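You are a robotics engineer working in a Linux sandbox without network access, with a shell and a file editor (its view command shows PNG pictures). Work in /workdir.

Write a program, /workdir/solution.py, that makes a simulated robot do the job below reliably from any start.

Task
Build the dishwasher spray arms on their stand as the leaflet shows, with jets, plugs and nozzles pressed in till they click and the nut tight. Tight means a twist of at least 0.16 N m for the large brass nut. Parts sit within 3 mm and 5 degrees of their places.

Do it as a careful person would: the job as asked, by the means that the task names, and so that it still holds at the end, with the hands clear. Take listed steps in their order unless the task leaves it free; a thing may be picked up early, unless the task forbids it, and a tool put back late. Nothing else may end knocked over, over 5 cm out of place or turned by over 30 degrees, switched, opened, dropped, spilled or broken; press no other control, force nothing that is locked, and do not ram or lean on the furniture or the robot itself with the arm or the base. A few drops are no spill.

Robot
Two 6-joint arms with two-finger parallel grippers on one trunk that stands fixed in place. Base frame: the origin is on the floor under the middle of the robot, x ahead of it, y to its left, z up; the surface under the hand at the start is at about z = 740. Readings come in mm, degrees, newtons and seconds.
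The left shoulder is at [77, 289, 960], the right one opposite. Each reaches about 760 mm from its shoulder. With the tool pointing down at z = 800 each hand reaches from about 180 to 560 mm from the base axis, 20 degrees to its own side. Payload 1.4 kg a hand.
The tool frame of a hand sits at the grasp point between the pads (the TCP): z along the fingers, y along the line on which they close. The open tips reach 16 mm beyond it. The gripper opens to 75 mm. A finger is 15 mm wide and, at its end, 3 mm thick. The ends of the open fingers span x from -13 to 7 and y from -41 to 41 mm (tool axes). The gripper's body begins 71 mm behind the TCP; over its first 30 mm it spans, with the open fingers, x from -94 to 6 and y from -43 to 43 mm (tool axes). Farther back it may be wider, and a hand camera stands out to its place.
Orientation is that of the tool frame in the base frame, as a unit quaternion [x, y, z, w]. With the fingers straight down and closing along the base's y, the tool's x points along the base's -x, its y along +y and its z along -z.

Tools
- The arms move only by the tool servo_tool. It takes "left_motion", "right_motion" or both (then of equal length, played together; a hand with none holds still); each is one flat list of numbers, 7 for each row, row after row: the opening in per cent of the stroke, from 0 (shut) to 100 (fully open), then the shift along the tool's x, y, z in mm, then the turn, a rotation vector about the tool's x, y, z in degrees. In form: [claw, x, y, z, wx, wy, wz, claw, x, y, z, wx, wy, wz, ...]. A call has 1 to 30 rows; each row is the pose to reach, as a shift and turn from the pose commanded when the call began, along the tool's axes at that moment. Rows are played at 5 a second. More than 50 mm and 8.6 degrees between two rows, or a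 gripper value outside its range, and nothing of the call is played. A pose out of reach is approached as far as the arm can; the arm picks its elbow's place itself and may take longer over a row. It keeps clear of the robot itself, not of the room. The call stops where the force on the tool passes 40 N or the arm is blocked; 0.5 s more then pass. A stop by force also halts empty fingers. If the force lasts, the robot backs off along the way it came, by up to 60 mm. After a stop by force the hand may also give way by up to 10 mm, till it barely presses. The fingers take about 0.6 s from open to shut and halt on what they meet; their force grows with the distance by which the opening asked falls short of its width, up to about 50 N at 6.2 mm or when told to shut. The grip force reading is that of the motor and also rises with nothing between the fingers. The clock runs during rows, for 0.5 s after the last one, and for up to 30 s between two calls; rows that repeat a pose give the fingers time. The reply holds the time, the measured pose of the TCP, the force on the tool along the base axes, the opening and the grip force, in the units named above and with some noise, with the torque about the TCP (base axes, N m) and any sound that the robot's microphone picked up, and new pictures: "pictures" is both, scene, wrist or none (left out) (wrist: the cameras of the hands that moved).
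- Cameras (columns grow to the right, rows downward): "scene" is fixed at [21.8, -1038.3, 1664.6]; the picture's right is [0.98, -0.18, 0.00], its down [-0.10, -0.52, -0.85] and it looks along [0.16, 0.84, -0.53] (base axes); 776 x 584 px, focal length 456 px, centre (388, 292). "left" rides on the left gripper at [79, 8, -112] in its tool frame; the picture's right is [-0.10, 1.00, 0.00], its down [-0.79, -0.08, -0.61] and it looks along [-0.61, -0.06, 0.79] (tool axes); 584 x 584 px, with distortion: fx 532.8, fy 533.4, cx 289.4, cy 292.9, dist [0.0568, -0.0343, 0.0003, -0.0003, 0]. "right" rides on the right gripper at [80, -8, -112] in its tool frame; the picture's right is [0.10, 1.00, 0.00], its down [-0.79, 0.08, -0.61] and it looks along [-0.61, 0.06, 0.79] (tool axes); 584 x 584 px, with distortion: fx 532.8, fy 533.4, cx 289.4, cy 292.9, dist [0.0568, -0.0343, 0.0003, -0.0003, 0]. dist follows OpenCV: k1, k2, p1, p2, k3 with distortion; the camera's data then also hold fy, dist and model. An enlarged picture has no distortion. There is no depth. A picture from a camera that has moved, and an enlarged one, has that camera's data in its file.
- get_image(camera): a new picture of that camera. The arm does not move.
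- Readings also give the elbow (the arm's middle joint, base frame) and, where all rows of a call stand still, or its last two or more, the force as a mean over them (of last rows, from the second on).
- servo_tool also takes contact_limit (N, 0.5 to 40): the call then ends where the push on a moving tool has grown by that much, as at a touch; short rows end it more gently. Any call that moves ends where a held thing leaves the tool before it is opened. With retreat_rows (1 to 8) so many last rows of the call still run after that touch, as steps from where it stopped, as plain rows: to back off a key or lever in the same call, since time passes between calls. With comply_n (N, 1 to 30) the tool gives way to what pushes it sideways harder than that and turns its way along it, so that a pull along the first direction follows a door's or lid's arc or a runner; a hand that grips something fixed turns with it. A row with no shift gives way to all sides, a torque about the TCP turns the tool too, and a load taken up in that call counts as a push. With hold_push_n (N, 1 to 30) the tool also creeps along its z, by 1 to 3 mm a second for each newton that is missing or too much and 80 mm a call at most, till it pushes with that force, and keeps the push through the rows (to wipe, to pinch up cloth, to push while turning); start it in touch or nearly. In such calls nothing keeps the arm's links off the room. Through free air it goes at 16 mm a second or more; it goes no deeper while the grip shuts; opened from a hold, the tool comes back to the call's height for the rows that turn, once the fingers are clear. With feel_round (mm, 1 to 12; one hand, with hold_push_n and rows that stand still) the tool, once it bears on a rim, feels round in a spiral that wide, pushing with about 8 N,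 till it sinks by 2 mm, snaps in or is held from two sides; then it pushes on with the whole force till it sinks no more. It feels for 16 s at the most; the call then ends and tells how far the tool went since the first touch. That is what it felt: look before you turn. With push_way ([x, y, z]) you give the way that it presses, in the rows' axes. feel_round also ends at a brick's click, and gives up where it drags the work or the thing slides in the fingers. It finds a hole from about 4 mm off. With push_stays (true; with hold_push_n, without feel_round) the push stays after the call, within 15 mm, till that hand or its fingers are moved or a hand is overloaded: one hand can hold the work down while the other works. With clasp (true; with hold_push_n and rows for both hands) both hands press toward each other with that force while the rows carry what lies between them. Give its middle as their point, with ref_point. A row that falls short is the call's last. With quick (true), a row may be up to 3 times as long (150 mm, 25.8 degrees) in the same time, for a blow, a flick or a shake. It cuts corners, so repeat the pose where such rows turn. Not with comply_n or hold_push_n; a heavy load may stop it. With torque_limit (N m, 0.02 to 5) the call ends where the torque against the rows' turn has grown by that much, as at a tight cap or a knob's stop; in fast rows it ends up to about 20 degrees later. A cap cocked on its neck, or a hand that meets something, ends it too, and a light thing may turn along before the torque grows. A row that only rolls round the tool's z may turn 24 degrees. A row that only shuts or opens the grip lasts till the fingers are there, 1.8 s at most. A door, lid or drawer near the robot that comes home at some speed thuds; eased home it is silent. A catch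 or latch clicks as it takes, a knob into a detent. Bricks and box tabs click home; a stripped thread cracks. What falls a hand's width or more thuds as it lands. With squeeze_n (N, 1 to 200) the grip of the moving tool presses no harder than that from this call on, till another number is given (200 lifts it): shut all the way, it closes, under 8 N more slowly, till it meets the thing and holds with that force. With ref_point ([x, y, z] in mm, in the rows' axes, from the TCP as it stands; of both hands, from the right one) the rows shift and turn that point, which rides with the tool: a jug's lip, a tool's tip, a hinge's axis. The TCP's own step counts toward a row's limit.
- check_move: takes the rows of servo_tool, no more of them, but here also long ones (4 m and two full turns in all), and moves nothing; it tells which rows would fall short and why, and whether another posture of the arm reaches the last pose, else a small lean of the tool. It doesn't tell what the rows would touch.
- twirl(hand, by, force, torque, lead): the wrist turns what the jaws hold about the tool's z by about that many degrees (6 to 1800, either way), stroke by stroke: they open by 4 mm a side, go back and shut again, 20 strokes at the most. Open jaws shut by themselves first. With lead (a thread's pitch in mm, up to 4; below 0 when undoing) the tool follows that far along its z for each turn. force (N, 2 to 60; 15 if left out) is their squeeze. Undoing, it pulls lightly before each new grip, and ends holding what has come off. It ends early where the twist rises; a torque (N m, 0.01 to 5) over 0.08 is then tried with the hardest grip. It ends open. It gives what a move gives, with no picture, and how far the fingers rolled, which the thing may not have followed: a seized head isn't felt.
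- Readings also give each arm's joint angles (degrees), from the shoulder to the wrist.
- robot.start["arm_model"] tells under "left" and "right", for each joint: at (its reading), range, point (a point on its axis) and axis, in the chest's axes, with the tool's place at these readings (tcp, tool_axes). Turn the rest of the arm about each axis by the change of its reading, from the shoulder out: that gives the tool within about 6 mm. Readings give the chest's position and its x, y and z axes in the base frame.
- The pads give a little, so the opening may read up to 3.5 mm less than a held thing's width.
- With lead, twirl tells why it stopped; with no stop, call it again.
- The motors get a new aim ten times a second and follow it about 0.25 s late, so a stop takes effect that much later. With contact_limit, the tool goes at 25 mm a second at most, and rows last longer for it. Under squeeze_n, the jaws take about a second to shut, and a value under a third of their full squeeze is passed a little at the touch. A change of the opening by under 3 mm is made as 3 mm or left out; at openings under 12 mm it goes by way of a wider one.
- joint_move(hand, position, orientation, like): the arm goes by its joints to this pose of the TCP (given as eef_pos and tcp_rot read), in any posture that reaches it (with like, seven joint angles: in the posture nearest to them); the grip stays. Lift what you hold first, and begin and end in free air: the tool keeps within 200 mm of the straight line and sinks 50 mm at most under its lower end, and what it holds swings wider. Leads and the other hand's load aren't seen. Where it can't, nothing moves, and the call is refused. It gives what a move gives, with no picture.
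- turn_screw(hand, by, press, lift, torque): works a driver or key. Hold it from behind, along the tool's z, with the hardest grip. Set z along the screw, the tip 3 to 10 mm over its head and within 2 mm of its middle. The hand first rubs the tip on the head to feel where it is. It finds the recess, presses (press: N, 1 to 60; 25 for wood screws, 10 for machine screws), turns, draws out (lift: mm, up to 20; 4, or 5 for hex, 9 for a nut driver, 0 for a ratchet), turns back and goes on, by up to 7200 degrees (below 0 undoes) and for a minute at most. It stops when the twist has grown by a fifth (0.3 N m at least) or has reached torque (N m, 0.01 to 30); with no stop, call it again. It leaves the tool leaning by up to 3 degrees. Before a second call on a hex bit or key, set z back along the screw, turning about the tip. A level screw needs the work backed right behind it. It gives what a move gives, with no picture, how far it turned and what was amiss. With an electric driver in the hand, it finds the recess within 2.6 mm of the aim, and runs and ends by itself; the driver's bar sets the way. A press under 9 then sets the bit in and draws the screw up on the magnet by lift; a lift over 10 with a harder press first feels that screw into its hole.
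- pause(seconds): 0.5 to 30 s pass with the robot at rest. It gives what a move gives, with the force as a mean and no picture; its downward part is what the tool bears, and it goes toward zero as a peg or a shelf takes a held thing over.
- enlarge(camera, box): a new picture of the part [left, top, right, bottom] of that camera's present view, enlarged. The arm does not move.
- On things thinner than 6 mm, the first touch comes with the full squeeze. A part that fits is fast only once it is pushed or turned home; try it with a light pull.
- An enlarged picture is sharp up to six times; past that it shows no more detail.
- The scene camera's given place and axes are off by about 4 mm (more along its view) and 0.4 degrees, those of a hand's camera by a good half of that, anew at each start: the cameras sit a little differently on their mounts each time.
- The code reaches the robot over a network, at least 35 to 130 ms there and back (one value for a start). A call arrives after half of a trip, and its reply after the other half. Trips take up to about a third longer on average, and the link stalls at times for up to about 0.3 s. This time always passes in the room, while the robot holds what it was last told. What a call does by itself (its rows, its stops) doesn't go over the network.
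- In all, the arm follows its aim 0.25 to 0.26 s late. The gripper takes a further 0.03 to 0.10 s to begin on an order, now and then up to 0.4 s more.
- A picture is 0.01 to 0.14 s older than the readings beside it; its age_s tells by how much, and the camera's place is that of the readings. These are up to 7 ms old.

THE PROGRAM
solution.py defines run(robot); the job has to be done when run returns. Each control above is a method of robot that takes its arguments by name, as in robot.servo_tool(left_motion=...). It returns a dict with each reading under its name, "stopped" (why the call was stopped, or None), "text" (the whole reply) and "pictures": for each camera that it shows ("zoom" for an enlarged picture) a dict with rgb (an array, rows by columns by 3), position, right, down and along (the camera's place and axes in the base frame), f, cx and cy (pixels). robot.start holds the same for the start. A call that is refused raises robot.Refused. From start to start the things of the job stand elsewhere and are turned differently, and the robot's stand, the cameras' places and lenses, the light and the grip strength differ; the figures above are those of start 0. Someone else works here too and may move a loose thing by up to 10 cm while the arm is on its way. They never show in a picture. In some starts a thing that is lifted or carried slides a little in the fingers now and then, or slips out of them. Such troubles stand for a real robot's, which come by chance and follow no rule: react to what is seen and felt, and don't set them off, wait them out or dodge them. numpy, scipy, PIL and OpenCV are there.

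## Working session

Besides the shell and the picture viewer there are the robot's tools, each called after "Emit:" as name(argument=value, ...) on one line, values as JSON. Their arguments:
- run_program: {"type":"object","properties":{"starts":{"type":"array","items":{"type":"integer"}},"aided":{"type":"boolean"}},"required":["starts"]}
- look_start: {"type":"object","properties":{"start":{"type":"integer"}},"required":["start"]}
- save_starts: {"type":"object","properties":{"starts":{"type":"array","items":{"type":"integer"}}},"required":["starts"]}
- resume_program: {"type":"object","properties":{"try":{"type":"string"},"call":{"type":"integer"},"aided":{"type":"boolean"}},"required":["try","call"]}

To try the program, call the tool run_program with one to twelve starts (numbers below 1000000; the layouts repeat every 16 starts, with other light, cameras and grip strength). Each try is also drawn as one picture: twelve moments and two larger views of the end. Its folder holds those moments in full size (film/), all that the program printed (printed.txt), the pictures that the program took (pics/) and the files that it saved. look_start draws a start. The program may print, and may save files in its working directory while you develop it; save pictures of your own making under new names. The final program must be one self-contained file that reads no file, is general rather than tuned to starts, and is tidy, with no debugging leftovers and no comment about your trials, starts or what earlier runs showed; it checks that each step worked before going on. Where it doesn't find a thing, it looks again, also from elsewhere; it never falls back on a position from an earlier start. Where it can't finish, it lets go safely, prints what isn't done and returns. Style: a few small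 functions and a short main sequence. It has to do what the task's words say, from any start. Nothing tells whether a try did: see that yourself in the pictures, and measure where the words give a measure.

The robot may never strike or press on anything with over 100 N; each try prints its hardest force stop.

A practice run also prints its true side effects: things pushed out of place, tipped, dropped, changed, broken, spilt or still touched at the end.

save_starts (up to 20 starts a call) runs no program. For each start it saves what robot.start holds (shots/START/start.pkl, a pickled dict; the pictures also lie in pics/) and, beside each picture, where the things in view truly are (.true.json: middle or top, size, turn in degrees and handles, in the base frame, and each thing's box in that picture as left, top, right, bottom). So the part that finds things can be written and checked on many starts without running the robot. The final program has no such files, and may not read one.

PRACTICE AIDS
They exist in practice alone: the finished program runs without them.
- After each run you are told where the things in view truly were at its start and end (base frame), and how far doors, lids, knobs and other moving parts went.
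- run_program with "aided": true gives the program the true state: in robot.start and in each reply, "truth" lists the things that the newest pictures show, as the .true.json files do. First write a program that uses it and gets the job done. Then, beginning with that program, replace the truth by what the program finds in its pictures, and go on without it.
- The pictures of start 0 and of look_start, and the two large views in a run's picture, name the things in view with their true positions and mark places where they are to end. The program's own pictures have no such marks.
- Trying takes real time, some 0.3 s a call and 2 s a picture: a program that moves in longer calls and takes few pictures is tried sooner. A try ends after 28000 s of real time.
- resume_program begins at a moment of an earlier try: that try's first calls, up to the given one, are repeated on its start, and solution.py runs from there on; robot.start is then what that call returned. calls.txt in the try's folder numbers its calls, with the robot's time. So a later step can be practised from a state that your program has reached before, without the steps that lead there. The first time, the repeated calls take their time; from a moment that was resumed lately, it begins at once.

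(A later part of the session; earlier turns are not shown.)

```bash
cd /workdir && cat src/h_handle.py && sed -n 200,288p src/c_fit.py && cat src/z_dev.py src/x2.py ed.py
```

```text
# ---------------------------------------------------------------- taking things and laying them down

def refit(bench, hand, thing):
    """Measures a loose thing from close by, and forgets it if it is no longer there."""
    shape = thing.shape
    view = hand.close_up(carry(thing.T, block(1, 1, -1, 1) * min(shape.radius * 1.1 + 12, 60)))
    T, score = seek(view, shape, thing.T, 9, near(thing.T, (3, 3, 2), (3, 3, 3)))
    if score < 0.5 and shape.is_arm:     # one end may have come off its rest
        starts = [thing.T @ turn(1, pitch * DEG) for pitch in (-3, 0, 3)]
        T, score = max((fit([view], shape, S, near(S, (4, 4, 3), (5, 5, 5)), (6, 4, 3, 2, 1, 0.6, 0.4)) for S in starts), key=best_fit)
    elif score < 0.5:
        again, sure = recognise(view, shape, thing.place)
        if sure > max(score, 0.42) and between(again[:3, 2], thing.T[:3, 2]) < 15 * DEG and norm(again[:3, 3] - thing.place) < 9:
            T, score = frame(again[:3, 3], again[:3, 2], thing.T[:3, 0]), sure
    note('refit', shape.name, T[:3, 3], T[:3, 3] - thing.place, rotvec(T @ inverse(thing.T)) / DEG, score); show(view, (shape, T), text='refit %.2f' % score)  #D
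    if score < 0.4:
        bench.forget(thing)
        raise Trouble(f"the {shape.name} is not where it was")
    thing.T = T


def refit_load(hand, view=None):
    """Measures how the held thing sits in the fingers, and gives the picture with the thing masked."""
    load = hand.load
    if abs(hand.opening + 1.5 - width_held(load.shape, load.T)) > 4.5:
        raise Trouble(f"the {load.shape.name} is not held properly")
    view = view or hand.close_up(carry(hand.pose() @ load.T, block(1, 1, -1, 1) * min(load.shape.radius * 1.2 + 8, 45)))
    view.free[:] = 1
    start, spreads = view.tool @ load.T, ((2, 0.8, 2), (1, 4, 1), view.tool[:3, :3])
    fits = [seek(view, load.shape, start, 5, near(start, *spreads))]
    for x, z, tilt in ((0, 0, 0), (0, 0, 15), (0, 0, -15), (0, 3, 0), (3, 0, 0), (-3, 0, 0), (0, 6, 0)):
        if fits[-1][1] < 0.55:
            T = view.tool @ pose(load.place + (x, 0, z)) @ turn(1, tilt * DEG) @ pose(axes=load.T[:3, :3])
            fits.append(fit([view], load.shape, T, near(T, *spreads), (2.5, 1.5, 1, 0.6, 0.4, 0.3)))
    T, score = max(fits, key=best_fit)
    note('load', load.shape.name, carry(inverse(view.tool), T[:3, 3]), carry(inverse(view.tool), T[:3, 3]) - load.place, rotvec(inverse(view.tool) @ T @ inverse(load.T)) / DEG, score, len(fits), hand.opening); view.load = (load.shape, T); _state['view'] = view  #D
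    if score < 0.3:
        show(view, view.load, text='bad load %.2f' % score)  #D
        raise Trouble(f"the {load.shape.name} is not held properly")
    load.T = inverse(view.tool) @ T
    view.unmask(0.6)
    return view


def pick(bench, thing, grasp, within):
    hand = grasp.hand
    bench.travel(hand, hand.solve(up(thing.T @ inverse(grasp.held), 45)), grasp.gap)
    refit(bench, hand, thing)
    tool = thing.T @ inverse(grasp.held)
    hand.glide(up(tool, 16))
    hand.settle(up(tool, 16), PINCH, 1.4, UP, 3, tries=4)
    hand.glide(up(tool, 1.5), pace=6)
    left = hand.settle(tool, PINCH, 0.8, tool[:3, 1], 2, tries=7)
    note('placed', hand.name, left, (hand.pose() - tool)[:3, 3])  #D
    if left > within:
        hand.slide(UP * 40)
        raise Trouble(f"the fingers do not get round the {thing.shape.name}")
    hand.grip(0, 200)
    note('gripped', hand.name, left, hand.opening, (hand.pose() - tool)[:3, 3])  #D
    bench.forget(thing)
    hand.load, hand.taken = Thing(thing.shape, squared(thing.shape, inverse(hand.pose()) @ thing.T)), (grasp, tool)
    if abs(hand.opening + 1.5 - width_held(thing.shape, grasp.held)) > 4:
        hand.load = None
        hand.grip(grasp.gap)
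    hand.slide(UP * 40)
    if not hand.load:
        raise Trouble(f"the fingers missed the {thing.shape.name}")
    refit_load(hand)
    show(_state['view'], _state['view'].load, text='load')  #D


def release(hand, spare=10):
    """Opens the fingers and draws them back. Gives the thing as it was let go."""
    thing = hand.load
    gap, thing.T, hand.load = width_held(thing.shape, thing.T) + spare, hand.pose() @ thing.T, None
    hand.grip(gap)
    hand.withdraw()
    return thing


def lay_down(bench, grasp, tool):
    """Lays the held thing down where the planned grasp would have put it, and finds it again."""
    hand, shape = grasp.hand, grasp.hand.load.shape
    planned = tool @ squared(shape, grasp.held)
    lowest = carry(planned, shape.cloud)[:, 2].min()
    tool = up(tool, max(lowest - carry(tool @ hand.load.T, shape.cloud)[:, 2].min(), -1))
    bench.travel(hand, hand.solve(up(tool, 40)))
    hand.glide(up(tool, 1), pace=7)
    hand.settle(tool, PINCH, 2.0, tries=2)
    thing = release(hand, grasp.gap - width_held(shape, grasp.held))
    if shape.is_arm:
        return bench.things.append(thing)
    bench.last_seen[shape] = thing.place
    bench.identify(hand, [shape], thing.place)
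    bench.anchor()


def held_well(load, leans):
    """Whether a thing sits in the fingers about as it has to."""
    lean = np.arctan2(*-load.T[[0, 2], 2])
    slipped = load.shape in PUSH_FITS and norm(load.place - holding(load.shape, lean)[:3, 3]) > 4.5
    note('held', lean / DEG, load.place - holding(load.shape, lean)[:3, 3])  #D
    return min(leans) - 14 < lean / DEG < max(leans) + 14 and not slipped and not load.badly_held


def fetch(bench, shape, goal):
    """Gets a thing into a hand so that it can be brought to the goal. Gives the hand and its pose there."""
    for _ in range(6):
        hand = bench.holder()
        things = [] if hand else bench.search(shape)
        planner = Planner(bench, shape, goal)
        if not planner.onward:
            raise Trouble(f"the place of the {shape.name} is out of reach")
        if hand:
            cost, tool = planner.setting(hand, hand.load.T)
            note('setting', hand.name, cost)  #D
            if cost < np.inf and held_well(hand.load, goal.leans):
                return hand, tool
            as_held = Grasp(0, hand, hand.load.T, width_held(shape, hand.load.T) + 8)
            _, grasp, tool = planner.detour(hand.load, [as_held]) if shape in PARTS else (0, None, None)
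            if tool is None:
                grasp, tool = hand.taken
        else:
            grasp, thing = min(((planner.direct(thing), thing) for thing in things), key=lambda way: way[0].cost)
            tool, best = None, grasp.cost - 1.5
            note('direct', shape.name, thing.place, grasp.cost, grasp.hand and grasp.hand.name)  #D
            for other in sorted(things, key=lambda thing: norm(thing.place - goal.T[:3, 3])) * (shape in PARTS):
                if best > 3.5 + 6 * (tool is not None) and (way := planner.detour(other))[0] < best:
                    (best, grasp, tool), thing = way, other
                    note('detour', thing.place, best, grasp.cost, grasp.hand.name, tool[:3, 3])  #D
            if grasp.hand is None:
                for other in bench.loose(shape, *PARTS):    # look again at it and at what is in the way
                    if norm(other.place - thing.place) < 70:
                        bench.forget(other)
                raise Trouble(f"no way was found to take the {shape.name}")
            pick(bench, thing, grasp, 2.2 if shape in PUSH_FITS and tool is None else 4.5)
        if tool is not None:
            lay_down(bench, grasp, tool)
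    raise Trouble(f"the {shape.name} could not be turned the right way")
        inside = np.zeros((2 * reach + 1,) * 2, np.float32)
        for body in shape.bodies:
            corners = (view.pixels(carry(T, body)) - view.pixels(T[:3, 3])) / 4 + reach
            cv2.fillConvexPoly(inside, cv2.convexHull(np.int32(corners * 8)), 1, shift=3)
        around = cv2.dilate(inside, np.ones((9, 9))) - inside
        answer = cv2.filter2D(colour, -1, inside / inside.sum() - 0.8 * around / around.sum(), borderType=cv2.BORDER_CONSTANT)
        _, best, _, pixel = cv2.minMaxLoc(answer * view.disc(T[:3, 3], window)[2::4, 2::4])
        return pose(view.on_plane(np.array(pixel) * 4 + 1.5, T[2, 3]), T[:3, :3]), max(best, 0)

    starts = [contrast(pose(point) @ turn(2, yaw * DEG) @ turn(1, tilt * DEG), 18)
              for tilt, yaws in ((0, [0]), (180, [0]), (90, range(0, 360, 24)), (60, range(0, 360, 40))) for yaw in yaws]
    starts = [T for T, answer in starts[:2] + sorted(starts[2:], key=best_fit)[-5:] if answer > 0.25]
    priors = [near(T, (3, 3, 3), (15, 15, 15)) for T in starts]
    rough = [(*fit([view], shape, T, prior, (2, 1.4, 1)), prior) for T, prior in zip(starts, priors)]
    fits = [fit([view], shape, T, prior, (1, 0.6, 0.4)) for T, _, prior in sorted(rough, key=best_fit)[-3:]]
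    fits = [(T, score * contrast(T, 0.6)[1] ** 0.5 * (0.8 if shape is NUT and T[2, 2] < 0 else 1)) for T, score in fits]
    return max(fits, key=best_fit, default=(pose(point), 0))


def best_fit(found):
    return found[1]


NUDGES = [twist(v) for v in np.eye(6) * 1e-3]


def push_fit(name, colour, head, stem, length, mark):
    bodies = [turned((head, -6), (head, 4), (head - 1.5, 6)),
              turned((stem, -6), (stem, -4.7 - length), (stem - 1, -6 - length))]
    rims = [(circle(head - 1.48, 6), 1, "any"), (circle(head, -6), -1, "any"), (circle(stem - 1, -6 - length), -1, "any")]
    return Shape(name, colour, bodies, rims + [(circle(mark, 6.2), 1, "any")] * (mark > 0))


def sleeve(name, colour, radius, half):
    body = turned((radius - 0.4, -half), (radius, 0.4 - half), (radius, half - 0.4), (radius - 0.4, half))
    rims = [(circle(r, way * z), way, "any") for r, z in ((7.45, half - 0.72), (radius - 0.3, half)) for way in (-1, 1)]
    return Shape(name, colour, [body], rims)


def spray_arm(name, colour, length, width, half, hub, weight, holes):
    """Holes are (place along the bar, radius, the part that belongs there)."""
    holes = [(way * x, radius, part) for x, radius, part in holes for way in (-1, 1)]
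    face = half - 4
    rims = [(circle(radius, face, x), 1, "hole") for x, radius, _ in holes]
    rims += [(circle(hub, half), 1, "any"), (circle(9, half), 1, "hole"),
             (block(length / 2, width / 2, face, face)[[0, 2, 6, 4]], 1, "any")]
    bodies = [block(length / 2, width / 2, -half, face), turned((hub, -half), (hub, half))]
    return Shape(name, colour, bodies, rims, 1, 2 * hub, [(np.array([x, 0, face]), part) for x, _, part in holes], weight=weight)


def filled(arm, hole, part):
    """The looks of a spray arm with one more part in it."""
    rims = [(loop + hole + UP * 6, 1, kind) for loop, facing, kind in part.rims if facing > 0]
    return Shape(arm.name, arm.colour, arm.bodies + [part.bodies[0] + hole + UP * 6], arm.rims + rims, 1, arm.width,
                 [entry for entry in arm.holes if entry[0][0] != hole[0]], [*arm.inserts, (hole, part)])


def colours_shown(view, arm, T):
    """For each part in a spray arm, how much of its top shows in its colour where this pose puts it."""
    tops = [(view.pixels(carry(T, hole + circle(part.radius - 3, 12))), part.colour) for hole, part in arm.inserts]
    return [tint(sample(view.smooth, pixels[None]), colour).mean() for pixels, colour in tops]


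def board(name, bars):
    """Bars are (place across the board, length, the holes' radius, the holes' places)."""
    rims = [(circle(radius, 20, x) + (0, y, 0), 1, "hole") for y, _, radius, places in bars for x in places]
    bodies = [block(100, 95, 0, 8)] + [block(length / 2, 12, 8, 20, y) for y, length, _, _ in bars]
    return Shape(name, None, bodies, rims + [(body[[1, 3, 7, 5]], 1, "any") for body in bodies])


JET = push_fit("blue jet", "blue", 7.99, 4, 9, 2.98)
PLUG = push_fit("red plug", "red", 10.99, 6, 9, 0)
NOZZLE = push_fit("yellow nozzle", "yellow", 7.03, 3, 8, 1.5)
SPACER = sleeve("orange spacer", "orange", 13.97, 15)
RING = sleeve("white ring", None, 17.97, 5)
NUT = Shape("brass nut", "brass", [turned((15.6, -3.45), (15.6, 7.5)), turned((11.45, -7.5), (11.45, -3.45))],
            [(circle(5.32, 7.5), 1, "hole"), (circle(15.5, 7.5), 1, "any")], width=32)
SPINDLE = Shape("spindle", None, [turned((6.93, 40), (6.93, 127.2)), turned((6.93, 127.2), (4.5, 129.6)),
                                  turned((3.8, 129.6), (3.8, 144), (3, 145))], [(circle(3, 145), 1, "any")])
STAND = Shape("stand", "teal", [turned((77.7, 0), (77.7, 12), (75.7, 14)), turned((20, 20), (20, 40)), *SPINDLE.bodies],
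              [(circle(20, 40), 1, "any"), (circle(26, 14.5), 1, "any")], 1)
WASH_ARM = spray_arm("steel wash arm", None, 300, 34, 11, 20, 2.3,
                     [(42, 4.5, JET), (74, 4.5, JET), (106, 4.5, JET), (136, 6.5, PLUG)])
RINSE_ARM = spray_arm("green rinse arm", "green", 270, 21.85, 8, 16, 0.6, [(60, 3.6, NOZZLE), (120, 3.6, NOZZLE)])
JET_BOARD = board("jet board", [(-59, 82, 6.8, (-25, 25)), (1, 122, 4.8, (-45, 0, 45)), (61, 122, 4.8, (-45, 0, 45))])
NOZZLE_BOARD = board("nozzle board", [(61, 166, 3.7, (-67.5, -22.5, 22.5, 67.5))])
REST = Shape("arm rest", None, [block(155, 50, 0, 8)] + [block(3, 48, 8, 14) + (x, 0, 0) for x in (-90, 90)])
PUSH_FITS = (JET, PLUG, NOZZLE)
PARTS = (*PUSH_FITS, SPACER, NUT, RING)
# ---------------------------------------------------------------- development only
import os, re, time, signal, pickle
np.set_printoptions(precision=2, suppress=True, linewidth=220)
LOG = []
_T0 = time.time()
_state = {}
def note(*a):
    with open('notes.txt', 'a') as f:
        print('[%d %.0fs]' % (len(LOG), time.time() - _T0), *[np.round(x, 2) if isinstance(x, (float, np.floating)) else x for x in a], file=f)
def startno():
    m = re.search(r'start(\d+)', os.getcwd()); return int(m.group(1)) if m else -1
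class Rec:
    def __init__(s, robot, limit):
        s.r = robot; s.start = robot.start; s.Refused = robot.Refused
        def boom(*a): raise KeyboardInterrupt('watchdog')
        signal.signal(signal.SIGALRM, boom); signal.alarm(limit)
    def __getattr__(s, n):
        def f(**k):
            o = getattr(s.r, n)(**k)
            LOG.append((n, k, {a: b for a, b in o.items() if a != 'pictures'}))
            if o.get('stopped'): note('STOP', o['stopped'])
            for line in o['text'].split('\n'):
                if n == 'servo_tool' and not re.match(r'stops so|time_s|left_|right_|chest|head pan|left joints|right joints', line): note('TEXT', line)
            return o
        return f
    def save(s):
        pickle.dump(LOG, open('log.pkl', 'wb'))
def keep(view, tag=''):
    os.makedirs('views', exist_ok=True)
    k = _state['n'] = _state.get('n', 0) + 1
    cv2.imwrite('views/%03d.png' % k, view.rgb[..., ::-1])
    pickle.dump(dict({a: b for a, b in view.__dict__.items() if a in ('opening', 'focal', 'centre', 'read', 'tool', 'camera', 'eye')}, tag=tag, name=view.hand.name, call=len(LOG)), open('views/%03d.pkl' % k, 'wb'))
    return view
def loadview(f):
    v = View.__new__(View); v.__dict__.update(pickle.load(open(f[:-4] + '.pkl', 'rb'))); v.rgb = cv2.imread(f[:-4] + '.png')[..., ::-1].copy()
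    v.smooth = cv2.GaussianBlur(np.float32(v.rgb), (0, 0), 0.8)
    v.free = np.ones(v.rgb.shape[:2], np.uint8)
    for part, side in itertools.product((FINGER, FINGER_ROOT, PALM), (-1, 1)):
        v.fill(v.free, carry(v.tool, (part + (0, v.opening / 2, 0)) * (1, side, 1)), 0)
    return v

def draw(v, shape, T, im=None, col=(255, 0, 255)):
    im = v.rgb.copy() if im is None else im
    p, n, k = edge_points(v, shape, T)
    for x in v.pixels(carry(T, p)):
        if abs(x).max() < 5000: cv2.circle(im, tuple(int(c * 8) for c in x), 10, col, -1, cv2.LINE_AA, 3)
    return im

def show(v, *pairs, text=''):
    im = v.rgb.copy()
    for sh, T in pairs: draw(v, sh, T, im)
    keep(v, [(sh.name, T) for sh, T in pairs])
    cv2.putText(im, '%d c%d %s' % (_state['n'], len(LOG) + _state.get('base', 0), text), (5, 22), 0, 0.7, (255, 0, 0), 2)
    cv2.imwrite('views/%03d.jpg' % _state['n'], im[..., ::-1])
def truth(key=''):
    for n, k, o in LOG[::-1]:
        if n in ('get_image', 'enlarge'):
            return [t for t in o.get('truth', []) if re.search(key, t['name']) and 'board' not in t['name'] and t['centre'][2] > 700]
def tr(key):
    note('TRUTH', *['%s %s y%d t%d;' % (t['name'].split()[-2][:4] + t['name'].split()[-1], [int(x) for x in t['centre']], t['yaw'], t['tilt']) for t in truth(key)])
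class _P(pickle.Pickler):
    def persistent_id(s, o):
        if isinstance(o, Rec) or type(o).__name__ == 'FakeRobot': return 'robot'
        if isinstance(o, Shape):
            for k, v in globals().items():
                if v is o: return k
        if isinstance(o, type) and globals().get(o.__name__) is o and o.__name__ != 'Rec': return o.__name__
def checkpoint(job, name):
    call = len(LOG) + _state.get('base', 0)
    with open('cp_%s.pkl' % name, 'wb') as f: _P(f).dump((job, call))
    note('CHECKPOINT', name, 'call', call)
def restore(robot, f):
    class U(pickle.Unpickler):
        def persistent_load(s, k): return robot if k == 'robot' else globals()[k]
    job, _state['base'] = U(open(f, 'rb')).load()
    bench = job[0] if isinstance(job, tuple) else job
    bench.hands[1].other, bench.hands[0].other = bench.hands
    for hand in bench.hands: hand.adrift = getattr(hand, 'adrift', False)
    return job
def count_trouble():
    _state['troubles'] = _state.get('troubles', 0) + 1
    if _state['troubles'] > TROUBLES: raise KeyboardInterrupt('too many troubles')
def run(robot):
    rb = Rec(robot, LIMIT)
    try:
        if RESUME:
            bench, first = restore(rb, RESUME)
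            for hand in bench.hands:
                hand.take(rb.start)
        else:
            bench, first = Bench(rb), 0
        for index, (name, *step) in enumerate(STEPS):
            if index < first or index >= LAST or index in SKIP: continue
            note('=====', index, name, 'cpu', int(time.process_time()))
            if not persist(bench, *step):
                if step[0] not in (press_in, line_up): raise Trouble('gave up')
                note('GIVEN UP', name); persist(bench, clear_hands)
            checkpoint((bench, index + 1), '%02d' % (index + 1))
        persist(bench, clear_hands); note('DONE')
    except (Exception, KeyboardInterrupt) as e:
        import traceback; note('FAILED', traceback.format_exc()[-900:])
    signal.alarm(0)
    pickle.dump([(n, {a: b for a, b in k.items()}, {a: b for a, b in o.items() if a != 'text'}) for n, k, o in LOG], open('log.pkl', 'wb'))
def sub(f,a,b,n=1):
    f='/workdir/src/'+f+'.py'
    s=open(f).read(); assert s.count(a)>=1,(f,a); open(f,'w').write(s.replace(a,b) if n==0 else s.replace(a,b,n))
def span(f,a,b,new):
    f='/workdir/src/'+f+'.py'
    s=open(f).read(); i=s.index(a); j=s.index(b,i+1) if b else len(s); open(f,'w').write(s[:i]+new+s[j:])
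```

```bash
cd /workdir && cat src/f_bench.py && sed -n 1,60p src/d_world.py
```

```text
# ---------------------------------------------------------------- looking about

LARGE = {STAND: 0, RINSE_ARM: 22, WASH_ARM: 25, JET_BOARD: 0, NOZZLE_BOARD: 0}      # heights over the table
LOOKOUTS = [np.array([x, y * side, TABLE]) for side in (-1, 1)
            for x, y in ((560, 70), (340, 70), (340, 270), (380, 450), (560, 440), (580, 270))]


class Bench:
    """The two hands and what is known of the things on the table."""

    def __init__(self, robot):
        self.hands = [Hand(robot, name) for name in ("left", "right")]
        self.hands[1].other, self.hands[0].other = self.hands
        self.table = slab("table", pose((600, 0, TABLE)), 900, 900, -40, 0)
        self.trunk = slab("trunk", pose((0, 0, TABLE)), 160, 470, 0, 165)
        self.leaflet = self.stand = self.home = None        # home: where the stand was found
        self.active = self.hands[0]
        self.things = [self.table, self.trunk]
        self.built = []             # the things that are on the spindle
        self.last_seen = {}         # for each shape, where one went missing

    def loose(self, *shapes):
        return [thing for thing in self.things if thing.shape in shapes and thing not in self.built]

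    def holder(self):
        return next((hand for hand in self.hands if hand.load), None)

    def arms(self):
        return self.built[1:4:2]

    def forget(self, thing):
        self.things.remove(thing)
        self.last_seen[thing.shape] = flat(thing.place) + UP * TABLE

    def floor(self, points):
        """The height of what a small part would lie on at these points."""
        under = [self.table] + self.loose(STAND, JET_BOARD, NOZZLE_BOARD, REST)
        return np.max([thing.top_at(points) for thing in under], axis=0)

    def room(self, hand, *skip, gap=None):
        return Room([thing for thing in self.things if thing not in skip], hand, gap, hand.load)

    def park(self, hand):
        q = np.array([45 * hand.side, -14, 32, 62, 0, 0]) * DEG
        if abs(q - hand.q).max() > 5 * DEG:
            hand.follow(self.room(hand).route(hand.q, q))

    def travel(self, hand, q, gap=None):
        """Moves one hand to a posture, with the other one out of its way; sets its opening where there is room."""
        if q is None:
            raise Trouble(f"the {hand.name} arm cannot reach that far")
        for each in self.hands:
            if each.adrift:
                with contextlib.suppress(each.robot.Refused):
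                    each.restart()
        self.park(hand.other)
        self.active = hand
        if gap not in (None, hand.gap):
            for _ in range(3):
                if min(self.room(hand, gap=passing).clearance(hand.q) for passing in np.linspace(hand.gap, gap, 4)) < 6:
                    hand.withdraw()
            hand.gap = gap
        hand.follow(self.room(hand).route(hand.q, q))

    def sight(self, point, distance, aside):
        """A picture from above a point, with the hand turned by about `aside` from straight ahead."""
        ways = []
        for hand, farther in itertools.product(self.hands, (0, 35)):
            spot = carry(hand.mount @ turn(0, 0.27 if hand.load else 0.2), UP * (distance + farther))
            gap = hand.gap if hand.load else STROKE
            bias = farther / 15 + 2 * (hand.side * point[1] < 0) + (0 if not hand.load else 20 if hand.load.shape.is_arm else -2.5)
            for azimuth, lean in itertools.product(np.arange(-90, 91, 22.5) * DEG, np.arange(-35, 46, 10) * DEG):
                q = hand.solve(placed(leaning(bearing(point - hand.base) + azimuth, lean), spot, point), 4 * DEG)
                if q is not None:
                    ways.append((bias + hand.strain(q) + lean + 0.4 * abs(azimuth - aside * hand.side), hand, q, gap))
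        for _, hand, q, gap in sorted(ways, key=cheapest):
            if self.room(hand, gap=gap).clearance(q) > 15:
                self.travel(hand, q, gap)
                return hand.picture()
        raise Trouble("no place was found to look from")

    def unclaimed(self, points):
        """Which of these points lie neither behind the leaflet nor on the stand or a spray arm."""
        local = carry(inverse(self.leaflet.T), points)
        free = (local[:, 2] < -10) | (abs(local[:, 1]) > 260)
        for thing in self.loose(WASH_ARM, RINSE_ARM):
            free &= thing.top_at(points) == 0
        return free

    def hide_known(self, view, margin):
        for thing in self.loose(*PARTS, WASH_ARM, RINSE_ARM) + self.built:
            if view.scale(thing.place) < 40:
                view.hide(thing.shape, thing.T, margin)

    def scan(self, point, aside):
        """Looks down on a point from high up, and notes the small parts that are not yet known."""
        view = self.sight(point, 370, aside)
        keep(view, 'sweep')  #D
        for shapes, spot in parts_seen(view):
            self.hide_known(view, 3)
            if view.shows(spot[None])[0] and self.unclaimed(spot[None])[0]:
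                self.identify(view.hand, shapes, spot)
        view.unmask()
        return view

    def identify(self, hand, shapes, spot):
        """Takes a close look at a spot, and notes the parts of these shapes that lie there."""
        view = hand.close_up(spot + circle(37, 0))
        for _ in range(1 if RING in shapes else 3):
            self.hide_known(view, 1.2)
            T, score, shape = max(((*recognise(view, shape, spot), shape) for shape in shapes), key=best_fit)
            if score: note('identify', shape.name, T[:3, 3], T[:3, 2], score); show(view, (shape, T), text='%s %.2f' % (shape.name[-6:], score))  #D
            if score < (0.42 if shape.colour else 0.34):
                return
            part = Thing(shape, T @ turn(0, np.pi) if shape in (RING, SPACER) and T[2, 2] < 0 else T)
            part.view = view
            self.things.append(part)

    def anchor(self):
        """Puts the parts that were just seen where their pictures show them on the table or a board."""
        for part in self.loose(*PARTS):
            view, part.view = part.view, None
            if view is None:
                continue
            ray, floor = part.place - view.eye, self.floor(part.place[None])[0]
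            drop = floor - carry(part.T, part.shape.cloud)[:, 2].min()
            if abs(drop) > 19 or not self.unclaimed(part.place[None])[0]:
                self.things.remove(part)
            part.T = pose(ray / ray[2] * drop * (abs(drop) < 5)) @ part.T
            for board in self.loose(JET_BOARD, NOZZLE_BOARD):
                T, score = fit([view], board.shape, board.T, near(board.T, (0.5, 0.5, 0.01), (0.003,) * 3), (3.5, 2, 1))
                if score > 0.3:
                    part.T = board.T @ inverse(T) @ part.T
                    note('anchor', part.shape.name, part.place, drop, (board.T - T)[:3, 3], score)  #D

    def locate(self, shape, views):
        """Notes a large thing if these pictures show it."""
        T, score = find_fixture(views, shape, TABLE + LARGE[shape], self.unclaimed)
        note('locate', shape.name, None if T is None else T[:3, 3], score)  #D
        if score > 0.25:
            self.things.append(Thing(shape, T))

    def survey(self):
        """Finds the things of the job."""
        unknown, views = slab("not yet seen", self.table.T, 900, 900, 0, 155), []
        self.things = [self.table, self.trunk, self.leaflet, unknown]
        for aside in (1.3, -1.3, 0):
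            for point in LOOKOUTS:
                with contextlib.suppress(Trouble):
                    views.append(self.scan(point, aside))
            for shape in LARGE:
                if not self.loose(shape):
                    self.locate(shape, views)
            if all(self.loose(shape) for shape in LARGE):
                break
        self.things.remove(unknown)
        for shape in (STAND, WASH_ARM, RINSE_ARM):
            if not self.loose(shape):
                raise Trouble(f"the {shape.name} was not found")
        self.stand, steel, green = (self.loose(shape)[0] for shape in (STAND, WASH_ARM, RINSE_ARM))
        self.home = self.stand.place.copy()
        self.things.append(Thing(REST, steel.T @ pose((0, 30 * np.sign(carry(inverse(steel.T), green.place)[1]), -25))))
        self.anchor()

    def search(self, shape):
        """The loose things of this shape; if none is known, looks about till one is found."""
        places, views = [(point, aside) for aside in (-1.3, 0, 1.3) for point in LOOKOUTS], []
        if shape in self.last_seen:
            lost = self.last_seen[shape]
            places[:12] = sorted(places[:12], key=lambda place: norm(place[0] - lost))
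            places[:0] = [(lost, 1.0), (lost, -1.0)]
        elif shape.colour in ("blue", "red"):
            places[:12] = places[11::-1]
        for point, aside in places:
            if self.loose(shape):
                break
            try:
                views.append(self.scan(point, aside))
            except Trouble:
                continue
            if shape in LARGE:
                self.locate(shape, views[-3:])
            self.anchor()
        if not self.loose(shape):
            raise Trouble(f"no {shape.name} was found")
        return self.loose(shape)


def leaflet_postures(hand, target):
    """Postures, high over the table, that show the leaflet with every joint at many angles."""
    postures = []
    for x, y, z, roll in ((300, 60, 1120, 0), (330, 260, 1100, 75), (420, 160, 1030, -40), (330, -20, 1020, -80),
                          (430, 10, 1120, 45), (360, 330, 1000, 0), (260, 160, 1060, 100), (400, 230, 1150, -90)):
        eye = np.array([x, y * hand.side, z])
        level = frame(eye, target - eye, np.cross(UP, target - eye))
        rolled = (hand.solve(level @ turn(2, roll * hand.side * share * DEG) @ turn(0, -0.17) @ inverse(hand.mount), 2 * DEG)
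                  for share in (1, 0.8, 0.6, 0.3))
        postures += [q for q in rolled if q is not None and hand.pose(q)[2, 3] > 915][:1]
    return sorted(postures, key=lambda q: q[5])


def find_leaflet(bench):
    """Looks at the leaflet from many sides, which also calibrates the arms and their cameras."""
    views = []
    for y in (110, -120, 300):
        for hand in bench.hands:
            bench.park(hand.other)
            for q in leaflet_postures(hand, np.array([760, y, 860])):
                hand.follow(hand.sweep(q))
                views.append(hand.picture())
        if found := calibrate(bench.hands, views):
            (_, normal), spots = found
            bench.leaflet = slab("leaflet", frame(np.median(spots, 0), normal, UP), 190, 260, -3, 20)
            bench.things.append(bench.leaflet)
            return
    raise Trouble("the leaflet was not found")


# ---------------------------------------------------------------- keeping clear of things

class Thing:
    def __init__(self, shape, T):
        self.shape, self.T = shape, T
        self.view, self.badly_held = None, False

    @property
    def place(self):
        return self.T[:3, 3]

    def top_at(self, points):
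        """The height of the thing's top over these points; zero beside it."""
        heights, local = np.zeros(len(points)), carry(inverse(self.T), points)
        for to_solid, half, rounding in self.shape.solids:
            inside = norm(np.maximum(abs(carry(to_solid, local)) - half, 0)[:, :2]) <= rounding
            heights = np.maximum(heights, inside * (self.place[2] - to_solid[2, 3] + half[2]))
        return heights

    def balls(self):
        """Balls (x, y, z, radius) that stand for the thing while it is carried."""
        radius = (self.shape.top - self.shape.bottom) / 2
        if self.shape.is_arm:
            return np.array([(x, 0, 0, radius + 4) for x in np.arange(-1, 1.01, 0.125) * self.shape.radius])
        return np.array([(0, 0, self.shape.bottom + radius, max(radius, self.shape.radius))])


FINGER_BALLS = np.array([(x, thick / 2, z, thick / 2) for z, thick, count in (
    (14.5, 3, 3), (9, 4, 4), (3, 5, 4), (-5, 7, 5), (-15, 10, 5), (-28, 16, 5), (-43, 22, 4), (-58, 28, 4))
    for x in np.linspace(z - 20.5 + thick * 0.7, 7 - thick / 2, count)])
BODY_BALLS = np.array([(x, y, -83, 16) for x in (-82, -57, -32, -7) for y in (-31, -10, 10, 31)]
                      + [(x, y, -122, 32) for x in (-70, -20) for y in (-22, 22)] + [(-44, 0, -166, 45), (35, 0, -125, 24)])
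WAYS_OUT = unit([way for way in itertools.product((-1, 0, 1), (-1, 0, 1), (0, 1)) if any(way)])


def held_balls(load):
    balls = load.balls()
    return np.column_stack([carry(load.T, balls[:, :3]), balls[:, 3]])


def hand_balls(hand, gap, load=None):
    balls = [(FINGER_BALLS + (0, gap / 2, 0, 0)) * (1, side, 1, 1) for side in (-1, 1)]
    balls += [BODY_BALLS, [(84, 8 * hand.side, -118, 26)]]
    return np.vstack(balls + ([held_balls(load)] if load else []))


class Room:
    """The distances between a hand and some things, the table among them."""

    def __init__(self, things, hand, gap=None, load=None):
        self.hand, self.balls = hand, hand_balls(hand, hand.gap if gap is None else gap, load)
        solids = [(to_solid @ inverse(thing.T), *rest) for thing in things for to_solid, *rest in thing.shape.solids]
        self.poses, self.halves, self.roundings = (np.array(column) for column in zip(*solids))
        self.spans = norm(self.halves) + self.roundings

    def gaps(self, q):
        frames = links(self.hand.base, q)
        elbow, wrist = frames[2][:3, 3], frames[3][:3, 3]
```

```bash
cd /workdir && grep -h "STOP" runs/04*/notes.txt | sed 's/^\[[^]]*\] //; s/[0-9.]\+/N/g' | sort | uniq -c | sort -rn | head; grep -n "stroke\|STOP" runs/044_start81/notes.txt | tail -12; cat q44.py | head -60; cat mk.sh st.sh; sed -n 1,40p src/c_fit.py
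```

```text
     23 STOP stopped in row N (right hand): the torque grew by the amount asked; the commanded pose is now the measured one
     10 STOP stopped in row N (left hand): the torque grew by the amount asked; the commanded pose is now the measured one
      3 STOP stopped in row N (left hand): the held thing left the tool; the commanded pose is now the measured one
      2 STOP stopped in row N (right hand): the held thing left the tool; the commanded pose is now the measured one
      1 STOP stopped in row N (left hand): the force on the tool passed its limit at N N (the readings are from after the stop); the commanded pose is now the measured one
      1 STOP stopped in row N (left hand): the arm was blocked; the commanded pose is now the measured one
602:[890 2854s] stroke 23 1.72 30.2 [0.02, 0.12, 0.13] snap
604:[895 2874s] stroke 24 1.59 30.9 [-0.1, 0.06, 0.12] snap
605:[899 2893s] stroke 25 1.31 30.9 [-0.08, 0.03, 0.13] snap
606:[903 2912s] stroke 26 1.03 29.1 [-0.04, 0.1, 0.12] snap
608:[909 2933s] stroke 27 0.89 30.4 [-0.01, 0.14, 0.13] snap
609:[913 2950s] stroke 28 0.61 31.1 [-0.08, 0.13, 0.13] snap
610:[917 2967s] stroke 29 0.33 30.8 [-0.09, 0.03, 0.12] snap
612:[922 2987s] stroke 30 -0.11 29.0 [-0.01, 0.2, 0.12] snap
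613:[926 3013s] STOP stopped in row 17 (left hand): the torque grew by the amount asked; the commanded pose is now the measured one
615:[926 3013s] stroke 31 -0.39 30.9 [0.09, -0.12, -0.14] snap
616:[930 3030s] STOP stopped in row 7 (left hand): the torque grew by the amount asked; the commanded pose is now the measured one
618:[930 3030s] stroke 32 -0.66 29.0 [0.07, -0.11, -0.12] snap
exec(open('q43.py').read().split("if __name__")[0])
C=pickle.load(open('cases.pkl','rb'))
def fit_bar(view, shape, T, shift, tilt, most):
    found = seek(view, shape, T, 8, near(T, shift, tilt, T[:3, :3]))
    if found[1] < 0.6:
        starts = [T @ turn(2, angle * DEG) for angle in range(-most, most + 1, 2)]
        for S in sorted(starts, key=lambda S: clearness(view, shape, S, 3))[-3:]:
            found = max(found, fit([view], shape, S, near(S, shift, tilt, S[:3, :3]), (5, 3, 2, 1, 0.6, 0.4, 0.3)), key=best_fit)
    return found
def one(c):
    v,arm,level,spread,tip=setup(c); t=time.process_time()
    T,s=fit_bar(v,arm.shape,level,(0.6,0.6,spread),(0.1,0.1,0.75),30)
    return '%s c%s %s old %.2f new %.2f da %.1f shift %s %.1fs'%(c[0][-2:],pickle.load(open(c[1],'rb'))['call'],arm.shape.name[:5],c[4],s,half_turn(bearing(T[:3,0])-bearing(level[:3,0]))/DEG,(T-level)[:3,3].round(1),time.process_time()-t)
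with mp.Pool(2) as p:
    for r in p.map(one,[c for c in C if c[2]=='measure' and c[4]<0.56]): print(r)
#!/bin/bash
cd /workdir; cat src/[a-w]_*.py src/z_dev.py $(for x in "$@"; do echo src/$x.py; done) > solution.py; python -m py_compile solution.py
date; for d in runs/$1*; do echo -n "${d#runs/}: "; grep -h "=====\|TROUBLE\|GIVEN\|FAILED\|DONE\|STOP\|out of reach\|thud" $d/notes.txt | sed -E 's/^\[([0-9]+) [0-9]+s\] ===== ([0-9]+).*/#\2@\1/; s/^\[([0-9]+) [0-9]+s\]/@\1/; s/TROUBLE the /!/; s/STOP stopped in row [0-9]+ \((.).*: (the )?/STOP \1 /; s/TEXT (.).*out of reach.*/REACH \1/' | cut -c1-52 | tr '\n' ' '; tail -1 $d/notes.txt | cut -c1-14; done
# ---------------------------------------------------------------- things in pictures

def circle(radius, height, x=0.0, count=36):
    angles = np.arange(count) * 2 * np.pi / count
    return np.column_stack([x + radius * np.cos(angles), radius * np.sin(angles), np.full(count, float(height))])


def turned(*profile):
    return np.vstack([circle(radius, height) for radius, height in profile])


def block(x, y, low, high, middle=0.0):
    return np.array(list(itertools.product((-x, x), (middle - y, middle + y), (low, high))), float)


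def solid(body):
    """A body as a box or a cylinder: (inverse pose, half sizes, radius of the upright edges)."""
    low, high = body.min(0), body.max(0)
    rounding = 0 if len(body) == 8 else (high - low)[0] / 2
    return pose(-(low + high) / 2), (high - low) / 2 - (rounding, rounding, 0), rounding


class Shape:
    """A thing's looks: convex bodies, of which the first `coloured` have its colour, and rims.

    A rim is a loop of points, whether it faces up or down, and "hole" if it is darker inside.
    """

    def __init__(self, name, colour, bodies, rims=(), coloured=9, width=None, holes=(), inserts=(), weight=0.0):
        self.name, self.colour, self.bodies, self.rims = name, colour, bodies, list(rims)
        self.holes, self.inserts, self.is_arm = holes, inserts, bool(holes or inserts)
        self.coloured, self.weight = coloured if colour else 0, weight
        self.cloud = np.vstack(bodies)
        self.radius = norm(self.cloud[:, :2]).max()
        self.bottom, self.top = np.sort(np.vstack(bodies[:2])[:, 2])[[0, -1]]      # leaving out what is pressed in
        self.width = width or 2 * self.radius
        self.solids = [solid(body) for body in bodies]


COLOURS = {"blue": (218, 26, 0.2), "red": (4, 12, 0.3), "warm": (42, 26, 0.42), "yellow": (52, 18, 0.36),
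```

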